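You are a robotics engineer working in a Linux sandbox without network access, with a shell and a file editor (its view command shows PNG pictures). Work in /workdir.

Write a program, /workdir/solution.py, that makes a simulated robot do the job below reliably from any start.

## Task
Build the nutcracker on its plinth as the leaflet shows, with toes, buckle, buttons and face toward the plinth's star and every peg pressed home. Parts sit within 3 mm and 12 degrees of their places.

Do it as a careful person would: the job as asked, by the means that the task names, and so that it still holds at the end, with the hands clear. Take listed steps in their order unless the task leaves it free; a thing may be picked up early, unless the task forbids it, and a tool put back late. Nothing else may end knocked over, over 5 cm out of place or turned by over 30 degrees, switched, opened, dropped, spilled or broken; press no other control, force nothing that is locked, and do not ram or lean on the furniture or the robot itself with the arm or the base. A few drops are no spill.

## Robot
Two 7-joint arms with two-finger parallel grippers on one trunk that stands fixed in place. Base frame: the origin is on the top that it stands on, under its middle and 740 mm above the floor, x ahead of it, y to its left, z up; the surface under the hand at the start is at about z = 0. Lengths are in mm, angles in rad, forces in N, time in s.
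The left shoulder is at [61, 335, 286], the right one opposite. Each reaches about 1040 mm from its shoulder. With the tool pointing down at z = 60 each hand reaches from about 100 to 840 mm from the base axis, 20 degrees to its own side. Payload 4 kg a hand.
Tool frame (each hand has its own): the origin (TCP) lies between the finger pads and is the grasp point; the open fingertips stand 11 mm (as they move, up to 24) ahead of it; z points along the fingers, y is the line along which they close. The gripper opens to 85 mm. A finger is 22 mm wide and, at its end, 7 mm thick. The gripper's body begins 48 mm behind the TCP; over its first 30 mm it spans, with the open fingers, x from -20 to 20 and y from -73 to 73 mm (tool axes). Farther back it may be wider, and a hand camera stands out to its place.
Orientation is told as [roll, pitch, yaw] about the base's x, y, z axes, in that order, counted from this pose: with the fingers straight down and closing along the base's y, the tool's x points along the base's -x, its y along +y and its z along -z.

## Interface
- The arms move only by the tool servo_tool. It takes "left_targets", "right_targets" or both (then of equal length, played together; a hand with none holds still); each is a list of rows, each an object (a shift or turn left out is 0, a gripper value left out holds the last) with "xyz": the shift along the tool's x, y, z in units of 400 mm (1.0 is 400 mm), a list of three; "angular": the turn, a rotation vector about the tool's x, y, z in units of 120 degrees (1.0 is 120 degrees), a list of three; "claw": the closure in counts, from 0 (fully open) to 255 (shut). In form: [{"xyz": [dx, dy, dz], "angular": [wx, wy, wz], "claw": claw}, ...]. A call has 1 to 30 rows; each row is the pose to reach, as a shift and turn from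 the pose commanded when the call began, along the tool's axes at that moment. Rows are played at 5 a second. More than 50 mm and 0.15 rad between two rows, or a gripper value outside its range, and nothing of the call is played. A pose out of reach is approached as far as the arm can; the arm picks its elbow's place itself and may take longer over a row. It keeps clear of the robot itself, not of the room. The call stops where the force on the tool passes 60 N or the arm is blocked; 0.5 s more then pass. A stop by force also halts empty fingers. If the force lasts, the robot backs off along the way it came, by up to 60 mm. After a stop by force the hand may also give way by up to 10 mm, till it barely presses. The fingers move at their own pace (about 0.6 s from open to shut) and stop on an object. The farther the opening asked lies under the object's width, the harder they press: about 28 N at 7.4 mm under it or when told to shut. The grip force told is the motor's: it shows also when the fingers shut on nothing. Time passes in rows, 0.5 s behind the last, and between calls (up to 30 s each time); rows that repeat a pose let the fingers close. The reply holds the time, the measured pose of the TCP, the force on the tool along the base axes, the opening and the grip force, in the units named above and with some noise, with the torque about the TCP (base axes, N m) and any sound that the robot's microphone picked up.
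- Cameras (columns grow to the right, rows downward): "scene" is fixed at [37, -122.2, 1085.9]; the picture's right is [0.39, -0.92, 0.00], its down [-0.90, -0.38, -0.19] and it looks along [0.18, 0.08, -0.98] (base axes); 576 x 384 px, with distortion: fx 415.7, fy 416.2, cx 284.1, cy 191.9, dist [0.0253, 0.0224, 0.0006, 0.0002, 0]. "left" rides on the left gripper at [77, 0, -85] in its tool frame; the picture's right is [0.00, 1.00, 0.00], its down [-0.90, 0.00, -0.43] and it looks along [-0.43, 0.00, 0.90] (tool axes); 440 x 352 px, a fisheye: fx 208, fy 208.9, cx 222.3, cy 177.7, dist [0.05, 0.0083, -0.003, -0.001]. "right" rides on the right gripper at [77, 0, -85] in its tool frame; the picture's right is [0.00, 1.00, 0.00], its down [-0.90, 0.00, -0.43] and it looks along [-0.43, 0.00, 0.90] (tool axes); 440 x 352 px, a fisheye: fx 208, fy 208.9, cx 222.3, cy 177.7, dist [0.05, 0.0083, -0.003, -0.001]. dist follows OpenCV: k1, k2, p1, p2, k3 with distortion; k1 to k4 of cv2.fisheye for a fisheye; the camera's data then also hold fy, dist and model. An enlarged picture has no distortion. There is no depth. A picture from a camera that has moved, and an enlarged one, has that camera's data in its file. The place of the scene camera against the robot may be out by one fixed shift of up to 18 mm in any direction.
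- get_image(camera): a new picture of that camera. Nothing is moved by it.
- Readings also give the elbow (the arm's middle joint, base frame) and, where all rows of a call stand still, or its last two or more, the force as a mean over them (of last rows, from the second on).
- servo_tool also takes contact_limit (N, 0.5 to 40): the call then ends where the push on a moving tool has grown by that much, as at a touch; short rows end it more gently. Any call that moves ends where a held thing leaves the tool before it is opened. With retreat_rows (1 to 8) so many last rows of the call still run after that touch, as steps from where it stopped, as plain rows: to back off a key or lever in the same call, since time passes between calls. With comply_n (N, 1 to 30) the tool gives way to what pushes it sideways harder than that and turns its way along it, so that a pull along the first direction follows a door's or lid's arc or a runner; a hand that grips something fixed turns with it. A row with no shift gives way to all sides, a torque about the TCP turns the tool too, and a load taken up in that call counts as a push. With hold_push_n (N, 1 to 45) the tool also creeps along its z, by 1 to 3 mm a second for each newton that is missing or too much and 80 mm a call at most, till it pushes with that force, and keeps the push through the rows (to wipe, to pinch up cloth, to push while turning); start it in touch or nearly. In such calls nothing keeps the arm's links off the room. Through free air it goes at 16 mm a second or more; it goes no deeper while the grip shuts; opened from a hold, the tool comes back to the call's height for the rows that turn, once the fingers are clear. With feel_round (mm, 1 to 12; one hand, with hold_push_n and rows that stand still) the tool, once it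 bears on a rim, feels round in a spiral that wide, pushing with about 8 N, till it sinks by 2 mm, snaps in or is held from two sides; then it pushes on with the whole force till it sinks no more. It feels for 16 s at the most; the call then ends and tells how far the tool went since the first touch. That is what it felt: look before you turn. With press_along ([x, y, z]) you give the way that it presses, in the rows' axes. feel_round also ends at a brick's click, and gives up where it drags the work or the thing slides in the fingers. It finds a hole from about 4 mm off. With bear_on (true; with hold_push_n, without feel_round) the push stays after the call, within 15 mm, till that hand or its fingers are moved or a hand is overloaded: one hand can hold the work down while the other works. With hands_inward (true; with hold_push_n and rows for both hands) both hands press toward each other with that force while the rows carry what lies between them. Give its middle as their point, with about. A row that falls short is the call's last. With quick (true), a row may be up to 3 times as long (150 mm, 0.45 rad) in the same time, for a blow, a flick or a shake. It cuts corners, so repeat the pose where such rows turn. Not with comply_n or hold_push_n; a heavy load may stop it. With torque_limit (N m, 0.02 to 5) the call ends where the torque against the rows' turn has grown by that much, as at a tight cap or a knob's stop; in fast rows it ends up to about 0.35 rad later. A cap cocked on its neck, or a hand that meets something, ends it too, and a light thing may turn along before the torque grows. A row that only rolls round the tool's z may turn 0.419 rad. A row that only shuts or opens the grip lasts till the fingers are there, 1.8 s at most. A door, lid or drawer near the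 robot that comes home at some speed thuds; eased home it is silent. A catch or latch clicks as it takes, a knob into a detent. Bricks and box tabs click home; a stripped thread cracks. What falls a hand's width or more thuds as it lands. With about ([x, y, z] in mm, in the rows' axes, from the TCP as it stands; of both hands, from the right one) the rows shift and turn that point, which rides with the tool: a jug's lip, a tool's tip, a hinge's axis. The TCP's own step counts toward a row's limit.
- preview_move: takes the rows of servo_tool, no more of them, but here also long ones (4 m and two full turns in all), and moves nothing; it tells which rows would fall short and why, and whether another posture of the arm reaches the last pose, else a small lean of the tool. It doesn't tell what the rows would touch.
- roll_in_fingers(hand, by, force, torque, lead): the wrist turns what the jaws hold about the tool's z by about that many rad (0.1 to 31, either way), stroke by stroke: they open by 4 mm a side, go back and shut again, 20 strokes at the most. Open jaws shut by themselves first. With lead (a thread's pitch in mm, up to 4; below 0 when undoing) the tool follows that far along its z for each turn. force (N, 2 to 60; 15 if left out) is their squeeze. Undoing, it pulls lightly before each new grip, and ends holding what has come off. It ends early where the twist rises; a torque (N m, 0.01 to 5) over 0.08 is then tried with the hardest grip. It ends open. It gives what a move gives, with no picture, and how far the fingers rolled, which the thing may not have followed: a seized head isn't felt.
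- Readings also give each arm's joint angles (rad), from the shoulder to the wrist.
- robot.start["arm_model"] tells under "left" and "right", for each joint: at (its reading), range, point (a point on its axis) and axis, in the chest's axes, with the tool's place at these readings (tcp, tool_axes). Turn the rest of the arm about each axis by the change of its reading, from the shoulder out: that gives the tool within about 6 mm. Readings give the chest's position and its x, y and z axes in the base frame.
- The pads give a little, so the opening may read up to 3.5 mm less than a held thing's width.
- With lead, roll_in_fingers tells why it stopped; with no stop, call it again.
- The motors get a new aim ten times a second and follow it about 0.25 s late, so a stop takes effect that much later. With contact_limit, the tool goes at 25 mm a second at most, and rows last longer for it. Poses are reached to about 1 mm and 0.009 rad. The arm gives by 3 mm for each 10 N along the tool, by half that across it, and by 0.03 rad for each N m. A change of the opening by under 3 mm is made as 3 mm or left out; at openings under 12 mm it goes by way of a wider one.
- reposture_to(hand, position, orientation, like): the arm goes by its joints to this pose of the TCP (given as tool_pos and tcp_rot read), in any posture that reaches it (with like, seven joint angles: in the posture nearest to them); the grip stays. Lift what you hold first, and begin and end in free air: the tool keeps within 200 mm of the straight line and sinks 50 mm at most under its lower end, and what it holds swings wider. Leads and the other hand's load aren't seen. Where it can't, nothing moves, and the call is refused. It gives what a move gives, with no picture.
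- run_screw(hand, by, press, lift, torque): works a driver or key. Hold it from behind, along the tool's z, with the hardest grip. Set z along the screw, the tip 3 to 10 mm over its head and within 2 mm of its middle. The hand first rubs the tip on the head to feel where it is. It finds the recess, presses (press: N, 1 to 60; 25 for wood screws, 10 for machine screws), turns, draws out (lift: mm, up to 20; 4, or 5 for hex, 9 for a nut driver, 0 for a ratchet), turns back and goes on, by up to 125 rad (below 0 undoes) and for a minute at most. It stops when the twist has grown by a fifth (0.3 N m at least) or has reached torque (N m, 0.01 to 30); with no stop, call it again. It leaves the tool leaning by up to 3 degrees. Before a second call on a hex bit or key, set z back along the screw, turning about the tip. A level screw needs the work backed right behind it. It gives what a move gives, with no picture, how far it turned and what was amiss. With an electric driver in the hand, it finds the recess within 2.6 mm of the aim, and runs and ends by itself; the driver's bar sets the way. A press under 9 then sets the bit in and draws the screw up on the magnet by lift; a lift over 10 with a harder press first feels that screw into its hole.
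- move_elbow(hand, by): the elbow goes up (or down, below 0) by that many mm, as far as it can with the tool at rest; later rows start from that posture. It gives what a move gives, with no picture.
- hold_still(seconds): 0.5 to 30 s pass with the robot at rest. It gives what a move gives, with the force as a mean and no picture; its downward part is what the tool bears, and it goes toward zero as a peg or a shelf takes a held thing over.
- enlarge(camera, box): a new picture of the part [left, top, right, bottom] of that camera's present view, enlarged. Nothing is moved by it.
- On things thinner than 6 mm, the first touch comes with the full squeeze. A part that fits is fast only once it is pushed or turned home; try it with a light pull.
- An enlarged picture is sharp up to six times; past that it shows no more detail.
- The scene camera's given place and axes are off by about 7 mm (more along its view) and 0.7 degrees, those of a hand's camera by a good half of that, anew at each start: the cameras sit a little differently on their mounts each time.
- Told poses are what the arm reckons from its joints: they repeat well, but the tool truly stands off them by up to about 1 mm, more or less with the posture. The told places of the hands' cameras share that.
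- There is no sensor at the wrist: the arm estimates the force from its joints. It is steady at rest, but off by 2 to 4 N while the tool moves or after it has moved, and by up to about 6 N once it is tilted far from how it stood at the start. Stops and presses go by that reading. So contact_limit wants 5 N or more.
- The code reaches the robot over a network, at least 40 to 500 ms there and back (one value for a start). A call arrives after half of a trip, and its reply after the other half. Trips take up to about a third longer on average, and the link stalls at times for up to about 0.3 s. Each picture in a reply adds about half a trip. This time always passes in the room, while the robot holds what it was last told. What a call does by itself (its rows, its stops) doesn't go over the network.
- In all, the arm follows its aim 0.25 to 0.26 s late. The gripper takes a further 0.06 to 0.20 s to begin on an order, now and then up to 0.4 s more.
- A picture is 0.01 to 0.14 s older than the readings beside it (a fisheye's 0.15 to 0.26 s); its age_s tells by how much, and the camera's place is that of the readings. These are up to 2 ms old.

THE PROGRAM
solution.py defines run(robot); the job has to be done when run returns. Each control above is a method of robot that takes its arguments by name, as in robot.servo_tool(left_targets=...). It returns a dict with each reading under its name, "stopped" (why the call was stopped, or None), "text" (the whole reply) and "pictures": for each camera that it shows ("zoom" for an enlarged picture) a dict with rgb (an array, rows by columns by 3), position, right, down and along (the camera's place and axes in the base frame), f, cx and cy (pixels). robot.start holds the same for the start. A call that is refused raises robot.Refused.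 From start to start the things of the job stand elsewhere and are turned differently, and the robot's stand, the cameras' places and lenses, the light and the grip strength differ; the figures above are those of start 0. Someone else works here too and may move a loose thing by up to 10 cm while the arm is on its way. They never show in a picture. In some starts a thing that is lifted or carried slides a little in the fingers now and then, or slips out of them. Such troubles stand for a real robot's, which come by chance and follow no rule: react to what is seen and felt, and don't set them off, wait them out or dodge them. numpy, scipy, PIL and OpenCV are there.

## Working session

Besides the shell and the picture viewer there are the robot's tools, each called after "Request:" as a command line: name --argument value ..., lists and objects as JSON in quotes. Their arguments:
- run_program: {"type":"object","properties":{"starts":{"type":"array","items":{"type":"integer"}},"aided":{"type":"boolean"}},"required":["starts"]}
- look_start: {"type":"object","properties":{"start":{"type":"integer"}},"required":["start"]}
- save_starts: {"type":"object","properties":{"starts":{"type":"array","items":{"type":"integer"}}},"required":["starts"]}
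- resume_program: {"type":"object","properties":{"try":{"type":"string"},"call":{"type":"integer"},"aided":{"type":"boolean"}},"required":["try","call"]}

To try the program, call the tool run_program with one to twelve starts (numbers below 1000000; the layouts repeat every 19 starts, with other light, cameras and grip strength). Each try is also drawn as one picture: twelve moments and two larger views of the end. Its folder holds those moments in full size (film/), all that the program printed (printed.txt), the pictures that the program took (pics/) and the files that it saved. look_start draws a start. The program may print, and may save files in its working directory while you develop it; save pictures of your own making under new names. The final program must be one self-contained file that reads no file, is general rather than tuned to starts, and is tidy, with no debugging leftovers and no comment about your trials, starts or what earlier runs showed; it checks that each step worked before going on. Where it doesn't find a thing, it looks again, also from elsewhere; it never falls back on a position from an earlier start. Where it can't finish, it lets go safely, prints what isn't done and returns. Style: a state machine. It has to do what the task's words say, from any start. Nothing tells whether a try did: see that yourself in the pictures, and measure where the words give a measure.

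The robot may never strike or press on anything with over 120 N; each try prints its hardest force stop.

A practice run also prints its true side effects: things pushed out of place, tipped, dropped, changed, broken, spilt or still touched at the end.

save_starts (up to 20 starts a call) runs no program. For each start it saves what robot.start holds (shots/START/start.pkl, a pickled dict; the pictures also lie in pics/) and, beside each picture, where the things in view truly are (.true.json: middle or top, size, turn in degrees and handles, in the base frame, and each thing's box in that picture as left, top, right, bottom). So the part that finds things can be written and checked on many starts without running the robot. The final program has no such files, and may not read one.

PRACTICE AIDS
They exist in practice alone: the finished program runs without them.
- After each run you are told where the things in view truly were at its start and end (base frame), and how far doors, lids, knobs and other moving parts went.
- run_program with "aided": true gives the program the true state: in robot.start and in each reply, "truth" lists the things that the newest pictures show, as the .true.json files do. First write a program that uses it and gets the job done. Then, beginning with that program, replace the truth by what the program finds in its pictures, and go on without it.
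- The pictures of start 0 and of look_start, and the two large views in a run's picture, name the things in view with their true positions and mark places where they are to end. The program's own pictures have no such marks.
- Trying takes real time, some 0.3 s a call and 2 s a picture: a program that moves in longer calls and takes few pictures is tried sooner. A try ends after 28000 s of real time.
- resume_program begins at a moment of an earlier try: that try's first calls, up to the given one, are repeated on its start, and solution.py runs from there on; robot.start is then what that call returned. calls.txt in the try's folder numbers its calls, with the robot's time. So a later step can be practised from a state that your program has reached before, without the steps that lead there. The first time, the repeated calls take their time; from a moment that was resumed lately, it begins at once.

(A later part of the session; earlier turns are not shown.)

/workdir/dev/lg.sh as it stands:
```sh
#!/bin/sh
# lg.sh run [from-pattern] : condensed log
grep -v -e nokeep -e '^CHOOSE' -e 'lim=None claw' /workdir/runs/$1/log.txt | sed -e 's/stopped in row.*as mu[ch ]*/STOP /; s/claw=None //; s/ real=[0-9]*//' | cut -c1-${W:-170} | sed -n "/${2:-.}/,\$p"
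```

Request:
run_program --starts '[72,73,74,75,76,77,78,79,80,81,82,83]'

```text
start 72: the program ran to its end; ended at 1509 s after 903 calls; force stops 0; side effects: none; picture: runs/035_start72/film.png
truly, at the start (base frame, mm): plinth middle [347.0, -26.0, 12.0], turned -169.0 degrees; belted waist middle [380.0, 176.0, 28.0], turned -20.0 degrees; bent arm middle [422.0, -241.0, 54.0], turned -90.0 degrees; straight arm middle [435.0, -308.0, 49.0], turned -90.0 degrees; long staff middle [436.0, -415.0, 96.0], turned -90.0 degrees; booted leg middle [174.0, 147.0, 10.0], turned 150.0 degrees; booted leg middle [309.0, 285.0, 46.0], turned -90.0 degrees; buttoned coat middle [543.0, 260.0, 20.0], turned -103.0 degrees; bearded head middle [425.0, 330.0, 30.0], turned -90.0 degrees; tall hat middle [315.0, -230.0, 31.0], turned -90.0 degrees; hat plume middle [253.0, -331.0, 8.0], turned 158.0 degrees; toy drum middle [157.0, -343.0, 18.0], turned 113.0 degrees; nutcracker leaflet middle [611.0, -48.0, 133.0], turned -90.0 degrees; head board middle [375.0, -320.0, 37.0], turned -90.0 degrees; body board middle [375.0, 250.0, 8.0], turned -90.0 degrees
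truly, at the end (base frame, mm): plinth middle [347.0, -26.0, 12.0], turned -169.0 degrees; belted waist middle [349.0, -38.0, 99.0], turned -169.0 degrees; bent arm middle [379.0, -19.0, 141.0], turned -170.0 degrees; straight arm middle [318.0, -44.0, 136.0], turned -169.0 degrees; long staff middle [384.0, -3.0, 105.0], turned -7.0 degrees; booted leg middle [361.0, -30.0, 55.0], turned -170.0 degrees; booted leg middle [335.0, -35.0, 55.0], turned -169.0 degrees; buttoned coat middle [350.0, -38.0, 131.0], turned -169.0 degrees; bearded head middle [350.0, -38.0, 175.0], turned -171.0 degrees; tall hat middle [350.0, -38.0, 216.0], turned 14.0 degrees; hat plume middle [350.0, -38.0, 251.0], turned -48.0 degrees; toy drum middle [300.0, -12.0, 32.0], turned -69.0 degrees; head board middle [375.0, -320.0, 37.0], turned -90.0 degrees
drum: it has moved
plume: stopped in row 13 (right hand): the held thing left the tool; the commanded pose is now the measured one
plume: stopped in row 10 (right hand): the held thing left the tool; the commanded pose is now the measured one
The nutcracker is built.

start 73: the program ran to its end; ended at 1191 s after 713 calls; force stops 0; side effects: none; picture: runs/035_start73/film.png
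truly, at the start (base frame, mm): plinth middle [368.0, 128.0, 12.0], turned 177.0 degrees; belted waist middle [343.0, 419.0, 28.0], turned 91.0 degrees; bent arm middle [422.0, -41.0, 54.0], turned -90.0 degrees; straight arm middle [435.0, -109.0, 49.0], turned -90.0 degrees; long staff middle [435.0, -215.0, 96.0], turned -90.0 degrees; booted leg middle [199.0, 309.0, 10.0], turned -159.0 degrees; booted leg middle [220.0, 452.0, 10.0], turned -110.0 degrees; buttoned coat middle [426.0, 382.0, 34.0], turned -91.0 degrees; bearded head middle [428.0, 531.0, 30.0], turned -91.0 degrees; tall hat middle [160.0, -230.0, 20.0], turned -91.0 degrees; hat plume middle [315.0, -190.0, 24.0], turned -90.0 degrees; toy drum middle [164.0, -134.0, 18.0], turned -102.0 degrees; nutcracker leaflet middle [626.0, 232.0, 133.0], turned -88.0 degrees; head board middle [375.0, -120.0, 37.0], turned -90.0 degrees; body board middle [377.0, 451.0, 8.0], turned -91.0 degrees
truly, at the end (base frame, mm): plinth middle [367.0, 128.0, 12.0], turned 177.0 degrees; belted waist middle [367.0, 117.0, 99.0], turned 177.0 degrees; bent arm middle [400.0, 128.0, 141.0], turned 177.0 degrees; straight arm middle [335.0, 118.0, 136.0], turned 177.0 degrees; long staff middle [409.0, 140.0, 105.0], turned -81.0 degrees; booted leg middle [354.0, 123.0, 55.0], turned 177.0 degrees; booted leg middle [380.0, 121.0, 55.0], turned 176.0 degrees; buttoned coat middle [367.0, 117.0, 131.0], turned 177.0 degrees; bearded head middle [367.0, 117.0, 175.0], turned 174.0 degrees; tall hat middle [367.0, 117.0, 216.0], turned 37.0 degrees; hat plume middle [367.0, 117.0, 251.0], turned 57.0 degrees; toy drum middle [325.0, 153.0, 32.0], turned -106.0 degrees; body board middle [377.0, 451.0, 8.0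], turned -91.0 degrees
The nutcracker is built.

start 74: the program ran to its end; ended at 1524 s after 785 calls; force stops 0; side effects: none; picture: runs/035_start74/film.png
truly, at the start (base frame, mm): plinth middle [312.0, -38.0, 12.0], turned 42.0 degrees; belted waist middle [270.0, 185.0, 28.0], turned -90.0 degrees; bent arm middle [358.0, -239.0, 54.0], turned -84.0 degrees; straight arm middle [379.0, -304.0, 49.0], turned -84.0 degrees; long staff middle [391.0, -410.0, 96.0], turned -84.0 degrees; booted leg middle [196.0, 308.0, 10.0], turned 6.0 degrees; booted leg middle [260.0, 285.0, 46.0], turned -90.0 degrees; buttoned coat middle [375.0, 181.0, 34.0], turned -90.0 degrees; bearded head middle [375.0, 330.0, 30.0], turned -90.0 degrees; tall hat middle [164.0, -256.0, 20.0], turned 160.0 degrees; hat plume middle [201.0, -364.0, 8.0], turned 159.0 degrees; toy drum middle [260.0, -318.0, 23.0], turned -84.0 degrees; nutcracker leaflet middle [566.0, -11.0, 133.0], turned -88.0 degrees; head board middle [320.0, -322.0, 37.0], turned -84.0 degrees; body board middle [325.0, 250.0, 8.0], turned -90.0 degrees
truly, at the end (base frame, mm): plinth middle [312.0, -38.0, 12.0], turned 42.0 degrees; belted waist middle [304.0, -29.0, 99.0], turned 42.0 degrees; bent arm middle [289.0, -61.0, 141.0], turned 42.0 degrees; straight arm middle [328.0, -8.0, 136.0], turned 42.0 degrees; long staff middle [293.0, -77.0, 105.0], turned 13.0 degrees; booted leg middle [317.0, -25.0, 55.0], turned 41.0 degrees; booted leg middle [298.0, -42.0, 55.0], turned 42.0 degrees; buttoned coat middle [304.0, -30.0, 131.0], turned 42.0 degrees; bearded head middle [304.0, -30.0, 175.0], turned 42.0 degrees; tall hat middle [304.0, -30.0, 216.0], turned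 -96.0 degrees; hat plume middle [304.0, -30.0, 251.0], turned -51.0 degrees; toy drum middle [359.0, -25.0, 32.0], turned -168.0 degrees; head board middle [320.0, -322.0, 37.0], turned -84.0 degrees; body board middle [325.0, 250.0, 8.0], turned -90.0 degrees
The nutcracker is built.

start 75: the program ran to its end; ended at 1451 s after 830 calls; force stops 0; side effects: nutcracker plume is still touched; picture: runs/035_start75/film.png
truly, at the start (base frame, mm): plinth middle [344.0, 40.0, 12.0], turned -12.0 degrees; belted waist middle [275.0, 291.0, 28.0], turned -127.0 degrees; bent arm middle [367.0, -175.0, 54.0], turned -89.0 degrees; straight arm middle [382.0, -242.0, 49.0], turned -89.0 degrees; long staff middle [383.0, -348.0, 96.0], turned -89.0 degrees; booted leg middle [260.0, 395.0, 46.0], turned -90.0 degrees; booted leg middle [151.0, 357.0, 10.0], turned -100.0 degrees; buttoned coat middle [374.0, 126.0, 20.0], turned -10.0 degrees; bearded head middle [502.0, 455.0, 17.0], turned 149.0 degrees; tall hat middle [120.0, -233.0, 20.0], turned 10.0 degrees; hat plume middle [165.0, -277.0, 8.0], turned -121.0 degrees; toy drum middle [168.0, -325.0, 15.0], turned 89.0 degrees; nutcracker leaflet middle [559.0, 35.0, 133.0], turned -87.0 degrees; body board middle [325.0, 300.0, 8.0], turned -90.0 degrees; head board middle [322.0, -254.0, 37.0], turned -89.0 degrees
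truly, at the end (base frame, mm): plinth middle [344.0, 40.0, 12.0], turned -11.0 degrees; belted waist middle [346.0, 52.0, 99.0], turned -12.0 degrees; bent arm middle [311.0, 45.0, 141.0], turned -12.0 degrees; straight arm middle [377.0, 45.0, 136.0], turned -12.0 degrees; long staff middle [383.0, -349.0, 96.0], turned -89.0 degrees; booted leg middle [358.0, 44.0, 55.0], turned -12.0 degrees; booted leg middle [332.0, 49.0, 55.0], turned -9.0 degrees; buttoned coat middle [346.0, 52.0, 131.0], turned -12.0 degrees; bearded head middle [346.0, 52.0, 175.0], turned -14.0 degrees; hat plume middle [165.0, -278.0, 196.0], turned 18.0 degrees; toy drum middle [382.0, 10.0, 32.0], turned 40.0 degrees; head board middle [322.0, -254.0, 37.0], turned -89.0 degrees
coat: stopped in row 6 (left hand): the held thing left the tool; the commanded pose is now the measured one
plume: the hand fell short
plume: servo_tool was refused: row 1 steps farther than a row can; nothing moved
plume: servo_tool was refused: row 1 steps farther than a row can; nothing moved
plume: servo_tool was refused: row 1 steps farther than a row can; nothing moved
plume: servo_tool was refused: row 1 steps farther than a row can; nothing moved
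plume: servo_tool was refused: row 1 steps farther than a row can; nothing moved
plume: servo_tool was refused: row 1 steps farther than a row can; nothing moved
plume: servo_tool was refused: row 1 steps farther than a row can; nothing moved
plume: servo_tool was refused: row 1 steps farther than a row can; nothing moved
plume: servo_tool was refused: row 1 steps farther than a row can; nothing moved
plume: servo_tool was refused: row 1 steps farther than a row can; nothing moved
plume: servo_tool was refused: row 1 steps farther than a row can; nothing moved
Not done: plume, staff

start 76: the program ran to its end; ended at 1240 s after 733 calls; force stops 0; side effects: none; picture: runs/035_start76/film.png
truly, at the start (base frame, mm): plinth middle [317.0, -23.0, 12.0], turned -45.0 degrees; belted waist middle [345.0, 176.0, 28.0], turned -42.0 degrees; bent arm middle [419.0, -242.0, 54.0], turned -87.0 degrees; straight arm middle [437.0, -308.0, 49.0], turned -87.0 degrees; long staff middle [443.0, -414.0, 96.0], turned -87.0 degrees; booted leg middle [190.0, 388.0, 10.0], turned 97.0 degrees; booted leg middle [306.0, 267.0, 46.0], turned -95.0 degrees; buttoned coat middle [413.0, 154.0, 34.0], turned -95.0 degrees; bearded head middle [469.0, 414.0, 17.0], turned 161.0 degrees; tall hat middle [154.0, -192.0, 20.0], turned -118.0 degrees; hat plume middle [215.0, -328.0, 8.0], turned -118.0 degrees; toy drum middle [317.0, -316.0, 23.0], turned -87.0 degrees; head board middle [378.0, -323.0, 37.0], turned -87.0 degrees; nutcracker leaflet middle [621.0, -4.0, 133.0], turned -90.0 degrees; body board middle [369.0, 227.0, 8.0], turned -95.0 degrees
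truly, at the end (base frame, mm): plinth middle [317.0, -23.0, 12.0], turned -45.0 degrees; belted waist middle [325.0, -14.0, 99.0], turned -45.0 degrees; bent arm middle [293.0, 0.0, 141.0], turned -45.0 degrees; straight arm middle [348.0, -37.0, 136.0], turned -45.0 degrees; long staff middle [278.0, -4.0, 105.0], turned -64.0 degrees; booted leg middle [330.0, -27.0, 55.0], turned -44.0 degrees; booted leg middle [312.0, -9.0, 55.0], turned -48.0 degrees; buttoned coat middle [325.0, -14.0, 131.0], turned -45.0 degrees; bearded head middle [325.0, -14.0, 175.0], turned -46.0 degrees; tall hat middle [325.0, -14.0, 216.0], turned -164.0 degrees; hat plume middle [325.0, -14.0, 251.0], turned 53.0 degrees; toy drum middle [332.0, -69.0, 32.0], turned -130.0 degrees; head board middle [377.0, -323.0, 37.0], turned -87.0 degrees; body board middle [369.0, 227.0, 8.0], turned -95.0 degrees
The nutcracker is built.

start 77: the program ran to its end; ended at 1569 s after 797 calls; force stops 0; side effects: none; picture: runs/035_start77/film.png
truly, at the start (base frame, mm): plinth middle [386.0, -29.0, 12.0], turned -87.0 degrees; belted waist middle [394.0, 262.0, 28.0], turned 75.0 degrees; bent arm middle [422.0, -241.0, 54.0], turned -90.0 degrees; straight arm middle [435.0, -308.0, 49.0], turned -90.0 degrees; long staff middle [435.0, -415.0, 96.0], turned -90.0 degrees; booted leg middle [195.0, 405.0, 10.0], turned 44.0 degrees; booted leg middle [309.0, 285.0, 46.0], turned -90.0 degrees; buttoned coat middle [425.0, 181.0, 34.0], turned -90.0 degrees; bearded head middle [588.0, 329.0, 17.0], turned 165.0 degrees; tall hat middle [199.0, -241.0, 20.0], turned -164.0 degrees; hat plume middle [222.0, -333.0, 8.0], turned -82.0 degrees; toy drum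 middle [315.0, -310.0, 23.0], turned -90.0 degrees; nutcracker leaflet middle [627.0, 59.0, 133.0], turned -91.0 degrees; head board middle [375.0, -320.0, 37.0], turned -90.0 degrees; body board middle [375.0, 250.0, 8.0], turned -90.0 degrees
truly, at the end (base frame, mm): plinth middle [386.0, -30.0, 12.0], turned -87.0 degrees; belted waist middle [399.0, -29.0, 99.0], turned -87.0 degrees; bent arm middle [384.0, 3.0, 141.0], turned -87.0 degrees; straight arm middle [400.0, -61.0, 136.0], turned -87.0 degrees; long staff middle [370.0, 10.0, 105.0], turned -178.0 degrees; booted leg middle [394.0, -42.0, 55.0], turned -87.0 degrees; booted leg middle [392.0, -16.0, 55.0], turned -89.0 degrees; buttoned coat middle [399.0, -29.0, 131.0], turned -87.0 degrees; bearded head middle [399.0, -29.0, 175.0], turned -87.0 degrees; tall hat middle [399.0, -29.0, 216.0], turned 53.0 degrees; hat plume middle [399.0, -29.0, 251.0], turned 109.0 degrees; toy drum middle [367.0, -75.0, 32.0], turned -61.0 degrees; head board middle [375.0, -320.0, 37.0], turned -90.0 degrees
The nutcracker is built.

start 78: the program ran to its end; ended at 1611 s after 845 calls; force stops 0; side effects: none; picture: runs/035_start78/film.png
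truly, at the start (base frame, mm): plinth middle [202.0, 107.0, 12.0], turned 125.0 degrees; belted waist middle [275.0, 378.0, 28.0], turned 13.0 degrees; bent arm middle [326.0, -150.0, 54.0], turned -93.0 degrees; straight arm middle [336.0, -217.0, 49.0], turned -93.0 degrees; long staff middle [331.0, -324.0, 96.0], turned -93.0 degrees; booted leg middle [38.0, 467.0, 10.0], turned -46.0 degrees; booted leg middle [209.0, 385.0, 46.0], turned -90.0 degrees; buttoned coat middle [325.0, 281.0, 34.0], turned -90.0 degrees; bearded head middle [350.0, 553.0, 17.0], turned 176.0 degrees; tall hat middle [136.0, -176.0, 20.0], turned 84.0 degrees; hat plume middle [146.0, -279.0, 8.0], turned -36.0 degrees; toy drum middle [216.0, -213.0, 23.0], turned -93.0 degrees; nutcracker leaflet middle [519.0, 118.0, 133.0], turned -90.0 degrees; body board middle [275.0, 350.0, 8.0], turned -90.0 degrees; head board middle [275.0, -226.0, 37.0], turned -93.0 degrees
truly, at the end (base frame, mm): plinth middle [202.0, 108.0, 12.0], turned 125.0 degrees; belted waist middle [193.0, 101.0, 99.0], turned 125.0 degrees; bent arm middle [222.0, 82.0, 141.0], turned 125.0 degrees; straight arm middle [175.0, 127.0, 136.0], turned 125.0 degrees; long staff middle [238.0, 83.0, 105.0], turned 122.0 degrees; booted leg middle [190.0, 115.0, 55.0], turned 122.0 degrees; booted leg middle [204.0, 93.0, 55.0], turned 123.0 degrees; buttoned coat middle [193.0, 101.0, 131.0], turned 125.0 degrees; bearded head middle [193.0, 101.0, 175.0], turned 123.0 degrees; tall hat middle [193.0, 101.0, 216.0], turned 172.0 degrees; hat plume middle [193.0, 101.0, 251.0], turned 28.0 degrees; toy drum middle [195.0, 157.0, 32.0], turned -135.0 degrees; body board middle [275.0, 350.0, 8.0], turned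 -90.0 degrees
The nutcracker is built.

start 79: the program ran to its end; ended at 1622 s after 791 calls; force stops 0; side effects: none; picture: runs/035_start79/film.png
truly, at the start (base frame, mm): plinth middle [400.0, -69.0, 12.0], turned -144.0 degrees; belted waist middle [299.0, 190.0, 28.0], turned -14.0 degrees; bent arm middle [425.0, -233.0, 54.0], turned -87.0 degrees; straight arm middle [442.0, -299.0, 49.0], turned -87.0 degrees; long staff middle [448.0, -406.0, 96.0], turned -87.0 degrees; booted leg middle [301.0, 339.0, 46.0], turned -85.0 degrees; booted leg middle [306.0, 279.0, 46.0], turned -85.0 degrees; buttoned coat middle [429.0, 185.0, 34.0], turned -85.0 degrees; bearded head middle [442.0, 63.0, 17.0], turned 2.0 degrees; tall hat middle [209.0, -183.0, 20.0], turned 179.0 degrees; hat plume middle [245.0, -368.0, 8.0], turned 154.0 degrees; toy drum middle [168.0, -336.0, 18.0], turned -100.0 degrees; nutcracker leaflet middle [616.0, -47.0, 133.0], turned -90.0 degrees; head board middle [383.0, -314.0, 37.0], turned -87.0 degrees; body board middle [374.0, 249.0, 8.0], turned -85.0 degrees
truly, at the end (base frame, mm): plinth middle [400.0, -69.0, 12.0], turned -144.0 degrees; belted waist middle [408.0, -79.0, 99.0], turned -143.0 degrees; bent arm middle [426.0, -48.0, 141.0], turned -143.0 degrees; straight arm middle [382.0, -98.0, 136.0], turned -143.0 degrees; long staff middle [424.0, -32.0, 105.0], turned 175.0 degrees; booted leg middle [394.0, -82.0, 55.0], turned -144.0 degrees; booted leg middle [415.0, -67.0, 55.0], turned -144.0 degrees; buttoned coat middle [408.0, -79.0, 131.0], turned -143.0 degrees; bearded head middle [408.0, -79.0, 175.0], turned -142.0 degrees; tall hat middle [408.0, -79.0,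 216.0], turned 176.0 degrees; hat plume middle [408.0, -79.0, 251.0], turned -63.0 degrees; toy drum middle [352.0, -77.0, 32.0], turned 133.0 degrees; head board middle [382.0, -314.0, 37.0], turned -87.0 degrees
drum: it has moved
drum: the hand fell short
The nutcracker is built.

start 80: the program ran to its end; ended at 1659 s after 915 calls; force stops 0; side effects: none; picture: runs/035_start80/film.png
truly, at the start (base frame, mm): plinth middle [386.0, 37.0, 12.0], turned 68.0 degrees; belted waist middle [366.0, 357.0, 28.0], turned 127.0 degrees; bent arm middle [422.0, -141.0, 54.0], turned -90.0 degrees; straight arm middle [435.0, -208.0, 49.0], turned -90.0 degrees; long staff middle [435.0, -315.0, 96.0], turned -90.0 degrees; booted leg middle [172.0, 188.0, 10.0], turned -143.0 degrees; booted leg middle [212.0, 322.0, 10.0], turned -97.0 degrees; buttoned coat middle [506.0, 210.0, 27.0], turned 86.0 degrees; bearded head middle [346.0, 538.0, 17.0], turned 2.0 degrees; tall hat middle [236.0, -112.0, 20.0], turned -92.0 degrees; hat plume middle [315.0, -290.0, 24.0], turned -90.0 degrees; toy drum middle [127.0, -246.0, 18.0], turned -31.0 degrees; head board middle [375.0, -220.0, 37.0], turned -90.0 degrees; body board middle [375.0, 350.0, 8.0], turned -90.0 degrees; nutcracker leaflet middle [625.0, 65.0, 133.0], turned -90.0 degrees
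truly, at the end (base frame, mm): plinth middle [386.0, 37.0, 12.0], turned 68.0 degrees; belted waist middle [375.0, 41.0, 99.0], turned 68.0 degrees; bent arm middle [375.0, 6.0, 141.0], turned 68.0 degrees; straight arm middle [386.0, 71.0, 136.0], turned 68.0 degrees; long staff middle [385.0, -6.0, 105.0], turned -100.0 degrees; booted leg middle [385.0, 52.0, 55.0], turned 69.0 degrees; booted leg middle [375.0, 27.0, 55.0], turned 68.0 degrees; buttoned coat middle [374.0, 41.0, 131.0], turned 68.0 degrees; bearded head middle [374.0, 41.0, 175.0], turned 68.0 degrees; tall hat middle [374.0, 41.0, 216.0], turned 75.0 degrees; hat plume middle [375.0, 41.0, 251.0], turned 50.0 degrees; toy drum middle [423.0, 70.0, 32.0], turned 42.0 degrees; body board middle [375.0, 350.0, 8.0], turned -90.0 degrees
second leg: stopped in row 6 (right hand): the held thing left the tool; the commanded pose is now the measured one
drum: it has moved
head: stopped in row 17 (left hand): the held thing left the tool; the commanded pose is now the measured one
The nutcracker is built.

start 81: the program ran to its end; ended at 1289 s after 755 calls; force stops 0; side effects: none; picture: runs/035_start81/film.png
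truly, at the start (base frame, mm): plinth middle [235.0, 97.0, 12.0], turned 56.0 degrees; belted waist middle [216.0, 285.0, 28.0], turned 29.0 degrees; bent arm middle [372.0, -141.0, 54.0], turned -90.0 degrees; straight arm middle [385.0, -208.0, 49.0], turned -90.0 degrees; long staff middle [385.0, -315.0, 96.0], turned -90.0 degrees; booted leg middle [184.0, 350.0, 10.0], turned -167.0 degrees; booted leg middle [259.0, 385.0, 46.0], turned -90.0 degrees; buttoned coat middle [375.0, 281.0, 34.0], turned -90.0 degrees; bearded head middle [474.0, 463.0, 17.0], turned -83.0 degrees; tall hat middle [165.0, -82.0, 20.0], turned -4.0 degrees; hat plume middle [177.0, -240.0, 8.0], turned 19.0 degrees; toy drum middle [265.0, -210.0, 23.0], turned -90.0 degrees; nutcracker leaflet middle [577.0, 75.0, 133.0], turned -91.0 degrees; head board middle [325.0, -220.0, 37.0], turned -90.0 degrees; body board middle [325.0, 350.0, 8.0], turned -90.0 degrees
truly, at the end (base frame, mm): plinth middle [235.0, 97.0, 12.0], turned 56.0 degrees; belted waist middle [225.0, 103.0, 99.0], turned 55.0 degrees; bent arm middle [218.0, 69.0, 141.0], turned 55.0 degrees; straight arm middle [243.0, 130.0, 136.0], turned 55.0 degrees; long staff middle [225.0, 55.0, 105.0], turned 66.0 degrees; booted leg middle [237.0, 111.0, 55.0], turned 56.0 degrees; booted leg middle [223.0, 90.0, 55.0], turned 56.0 degrees; buttoned coat middle [225.0, 104.0, 131.0], turned 55.0 degrees; bearded head middle [225.0, 104.0, 175.0], turned 55.0 degrees; tall hat middle [225.0, 104.0, 216.0], turned 0.0 degrees; hat plume middle [225.0, 104.0, 251.0], turned 43.0 degrees; toy drum middle [278.0, 121.0, 32.0], turned -63.0 degrees; body board middle [325.0, 350.0, 8.0], turned -90.0 degrees
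waist: it has moved
The nutcracker is built.

start 82: the program ran to its end; ended at 1743 s after 857 calls; force stops 0; side effects: none; picture: runs/035_start82/film.png
truly, at the start (base frame, mm): plinth middle [328.0, -62.0, 12.0], turned 28.0 degrees; belted waist middle [277.0, 163.0, 28.0], turned -139.0 degrees; bent arm middle [397.0, -290.0, 54.0], turned -89.0 degrees; straight arm middle [411.0, -357.0, 49.0], turned -89.0 degrees; long staff middle [412.0, -463.0, 96.0], turned -89.0 degrees; booted leg middle [216.0, 338.0, 10.0], turned -9.0 degrees; booted leg middle [264.0, 234.0, 46.0], turned -91.0 degrees; buttoned coat middle [377.0, 128.0, 34.0], turned -91.0 degrees; bearded head middle [531.0, 325.0, 25.0], turned -119.0 degrees; tall hat middle [160.0, -322.0, 20.0], turned -168.0 degrees; hat plume middle [188.0, -422.0, 8.0], turned -31.0 degrees; toy drum middle [53.0, -451.0, 18.0], turned -63.0 degrees; nutcracker leaflet middle [575.0, -85.0, 133.0], turned -90.0 degrees; body board middle [329.0, 197.0, 8.0], turned -91.0 degrees; head board middle [351.0, -369.0, 37.0], turned -89.0 degrees
truly, at the end (base frame, mm): plinth middle [328.0, -62.0, 12.0], turned 28.0 degrees; belted waist middle [323.0, -51.0, 99.0], turned 27.0 degrees; bent arm middle [300.0, -77.0, 141.0], turned 27.0 degrees; straight arm middle [352.0, -36.0, 136.0], turned 27.0 degrees; long staff middle [299.0, -93.0, 105.0], turned -29.0 degrees; booted leg middle [313.0, -62.0, 55.0], turned 27.0 degrees; booted leg middle [337.0, -50.0, 55.0], turned 28.0 degrees; buttoned coat middle [323.0, -51.0, 131.0], turned 27.0 degrees; bearded head middle [323.0, -51.0, 175.0], turned 28.0 degrees; tall hat middle [323.0, -51.0, 216.0], turned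 -34.0 degrees; hat plume middle [323.0, -51.0, 251.0], turned 97.0 degrees; toy drum middle [377.0, -61.0, 32.0], turned 34.0 degrees; head board middle [351.0, -369.0, 37.0], turned -89.0 degrees
first leg: stopped in row 4 (right hand): the held thing left the tool; the commanded pose is now the measured one
The nutcracker is built.

start 83: the program ran to its end; ended at 1401 s after 830 calls; force stops 0; side effects: none; picture: runs/035_start83/film.png
truly, at the start (base frame, mm): plinth middle [368.0, -91.0, 12.0], turned 71.0 degrees; belted waist middle [270.0, 135.0, 28.0], turned -90.0 degrees; bent arm middle [372.0, -291.0, 54.0], turned -90.0 degrees; straight arm middle [385.0, -359.0, 49.0], turned -90.0 degrees; long staff middle [385.0, -465.0, 96.0], turned -90.0 degrees; booted leg middle [138.0, 87.0, 10.0], turned -145.0 degrees; booted leg middle [260.0, 235.0, 46.0], turned -90.0 degrees; buttoned coat middle [375.0, 131.0, 34.0], turned -90.0 degrees; bearded head middle [510.0, 287.0, 17.0], turned -65.0 degrees; tall hat middle [157.0, -333.0, 20.0], turned -177.0 degrees; hat plume middle [180.0, -382.0, 8.0], turned -137.0 degrees; toy drum middle [265.0, -360.0, 23.0], turned -90.0 degrees; nutcracker leaflet middle [569.0, -68.0, 133.0], turned -86.0 degrees; head board middle [325.0, -370.0, 37.0], turned -90.0 degrees; body board middle [325.0, 200.0, 8.0], turned -90.0 degrees
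truly, at the end (base frame, mm): plinth middle [369.0, -91.0, 12.0], turned 71.0 degrees; belted waist middle [358.0, -87.0, 99.0], turned 71.0 degrees; bent arm middle [360.0, -122.0, 141.0], turned 71.0 degrees; straight arm middle [368.0, -57.0, 136.0], turned 71.0 degrees; long staff middle [371.0, -134.0, 105.0], turned -32.0 degrees; booted leg middle [358.0, -101.0, 55.0], turned 72.0 degrees; booted leg middle [367.0, -76.0, 55.0], turned 72.0 degrees; buttoned coat middle [358.0, -87.0, 131.0], turned 71.0 degrees; bearded head middle [358.0, -87.0, 175.0], turned 69.0 degrees; tall hat middle [358.0, -87.0, 216.0], turned -85.0 degrees; hat plume middle [358.0, -87.0, 251.0], turned 94.0 degrees; toy drum middle [404.0, -56.0, 32.0], turned -27.0 degrees; head board middle [325.0, -370.0, 37.0], turned -90.0 degrees
The nutcracker is built.
```

```bash
cd /workdir/dev; ls; wc -l p*.py; W=170 ./lg.sh 035_start75 plume | tail -60
```

```text
bak
bak2
bak3
build.sh
dv.py
e1.py
e10.py
e11.py
e12.py
e13.py
e14.py
e15.py
e16.py
e17.py
e18.py
e19.py
e2.py
e3.py
e4.py
e5.py
e6.py
e7.py
e8.py
e9.py
ed.py
exp3.py
fits.pkl
gmm.py
hooks.py
lab0.pkl
lab0.py
lg.sh
lint.py
mo.py
nook.pkl
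old
p0_head.py
p1_solid.py
p1b_parts.py
p1c_tones.py
p2_view.py
p2b_fit.py
p2c_search.py
p3_robot.py
p4_arm.py
p5_room.py
p6_plan.py
p7_job.py
plans0.txt
show.py
t.py
t1.py
t_alt.py
t_bt.py
t_close.py
t_drop.py
t_fol.py
t_free.py
t_high.py
t_high2.py
t_loc.py
t_nook.py
t_nook2.py
t_nw.py
t_pin.py
t_pl.py
t_plan.py
t_rng.py
t_room.py
t_self.py
t_stand.py
t_stand2.py
t_stock.py
t_stock2.py
t_tones.py
tones.pkl
truth_help.py
x_hop.py
    91 p0_head.py
   135 p1_solid.py
   128 p1b_parts.py
    30 p1c_tones.py
   157 p2_view.py
    82 p2b_fit.py
   117 p2c_search.py
   192 p3_robot.py
   353 p4_arm.py
   334 p5_room.py
   429 p6_plan.py
   515 p7_job.py
  2563 total
   REFUSED servo_tool was refused: row 1 steps farther than a row can; nothing moved [0.94, 0.7, -0.86, 1.45, -2.37, -0.95, -0.66] 0 0
RECOVER plume #800 t=1433 servo_tool was refused: row 1 steps farther than a row can; nothing moved
INSPECT plume #800 t=1433
   follow o074 first 0.61/0.2 best[0] 0.61/0.2 moved [0.1 0. ]
CARRY plume #802 t=1436
   plan l c=14.0 g=0.0 w=16+None as=0 at=[-14.7 -16.7  -0.1] lean -1/21 [353.1 306.6  22.6]
   REFUSED servo_tool was refused: row 1 steps farther than a row can; nothing moved [0.94, 0.7, -0.86, 1.45, -2.37, -0.95, -0.66] 0 0
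RECOVER plume #802 t=1436 servo_tool was refused: row 1 steps farther than a row can; nothing moved
INSPECT plume #802 t=1436
   follow o075 first 0.64/0.2 best[0] 0.64/0.2 moved [0.2 0.2]
CARRY plume #804 t=1438
   plan l c=14.0 g=0.0 w=16+None as=0 at=[-14.6 -16.6   0. ] lean -1/21 [353.1 306.6  22.6]
   REFUSED servo_tool was refused: row 1 steps farther than a row can; nothing moved [0.94, 0.7, -0.86, 1.45, -2.37, -0.95, -0.66] 0 0
RECOVER plume #804 t=1438 servo_tool was refused: row 1 steps farther than a row can; nothing moved
SET_ASIDE plume #804 t=1438
   REFUSED servo_tool was refused: row 1 steps farther than a row can; nothing moved [0.94, 0.7, -0.86, 1.45, -2.37, -0.95, -0.66] 0 0
RECOVER plume #804 t=1438 servo_tool was refused: row 1 steps farther than a row can; nothing moved
INSPECT plume #804 t=1438
   follow o076 first 0.58/-0.3 best[0] 0.58/-0.3 moved [0.6 0.4]
CARRY plume #806 t=1440
   plan l c=13.9 g=0.0 w=16+None as=0 at=[-14.8 -16.9  -0.5] lean -1/21 [353.1 306.6  22.6]
   REFUSED servo_tool was refused: row 1 steps farther than a row can; nothing moved [0.94, 0.7, -0.86, 1.45, -2.37, -0.95, -0.66] 0 0
RECOVER plume #806 t=1440 servo_tool was refused: row 1 steps farther than a row can; nothing moved
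INSPECT plume #806 t=1440
   follow o077 first 0.64/0.2 best[0] 0.64/0.2 moved [0.4 0.4]
CARRY plume #808 t=1442
   plan l c=14.0 g=0.0 w=16+None as=0 at=[-14.6 -16.7  -0. ] lean -1/21 [353.1 306.6  22.6]
   REFUSED servo_tool was refused: row 1 steps farther than a row can; nothing moved [0.94, 0.7, -0.86, 1.45, -2.37, -0.95, -0.66] 0 0
RECOVER plume #808 t=1442 servo_tool was refused: row 1 steps farther than a row can; nothing moved
INSPECT plume #808 t=1442
   follow o078 first 0.62/0.2 best[1] 0.64/0.2 moved [0.2 0.1]
CARRY plume #810 t=1444
   plan l c=14.0 g=0.0 w=16+None as=0 at=[-14.5 -16.6   0.2] lean -1/21 [353.1 306.6  22.6]
   REFUSED servo_tool was refused: row 1 steps farther than a row can; nothing moved [0.94, 0.7, -0.86, 1.45, -2.37, -0.95, -0.66] 0 0
RECOVER plume #810 t=1444 servo_tool was refused: row 1 steps farther than a row can; nothing moved
SET_ASIDE plume #810 t=1444
   REFUSED servo_tool was refused: row 1 steps farther than a row can; nothing moved [0.94, 0.7, -0.86, 1.45, -2.37, -0.95, -0.66] 0 0
RECOVER plume #810 t=1444 servo_tool was refused: row 1 steps farther than a row can; nothing moved
INSPECT plume #810 t=1444
   follow o079 first 0.60/0.2 best[2] 0.61/0.2 moved [0.4 0.2]
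CARRY plume #812 t=1446
   plan l c=14.0 g=0.0 w=16+None as=0 at=[-14.7 -16.7  -0.2] lean -1/21 [353.1 306.6  22.6]
   REFUSED servo_tool was refused: row 1 steps farther than a row can; nothing moved [0.94, 0.7, -0.86, 1.45, -2.37, -0.95, -0.66] 0 0
RECOVER plume #812 t=1446 servo_tool was refused: row 1 steps farther than a row can; nothing moved
INSPECT plume #812 t=1446
   follow o080 first 0.62/0.2 best[0] 0.62/0.2 moved [0.2 0.2]
CARRY plume #814 t=1448
   plan l c=14.0 g=0.0 w=16+None as=0 at=[-14.6 -16.7   0. ] lean -1/21 [353.1 306.6  22.6]
   REFUSED servo_tool was refused: row 1 steps farther than a row can; nothing moved [0.94, 0.7, -0.86, 1.45, -2.37, -0.95, -0.66] 0 0
RECOVER plume #814 t=1448 servo_tool was refused: row 1 steps farther than a row can; nothing moved
INSPECT plume #814 t=1448
   follow o081 first 0.62/0.2 best[1] 0.62/0.2 moved [0. 0.]
CARRY plume #816 t=1450
   plan l c=14.0 g=0.0 w=16+None as=0 at=[-14.6 -16.7  -0. ] lean -1/21 [353.1 306.6  22.6]
   REFUSED servo_tool was refused: row 1 steps farther than a row can; nothing moved [0.94, 0.7, -0.86, 1.45, -2.37, -0.95, -0.66] 0 0
FINISH plume #816 t=1450
   REFUSED servo_tool was refused: row 1 steps farther than a row can; nothing moved [0.94, 0.7, -0.86, 1.45, -2.37, -0.95, -0.66] 0 0
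   REFUSED servo_tool was refused: row 1 steps farther than a row can; nothing moved [0.94, 0.7, -0.86, 1.45, -2.37, -0.95, -0.66] 0 0
   REFUSED servo_tool was refused: row 1 steps farther than a row can; nothing moved [0.94, 0.7, -0.86, 1.45, -2.37, -0.95, -0.66] 0 0
END t 1449.5 real 1681 calls 816 cpu 161 rss 250 /workdir/runs/035_start75 2 True
```

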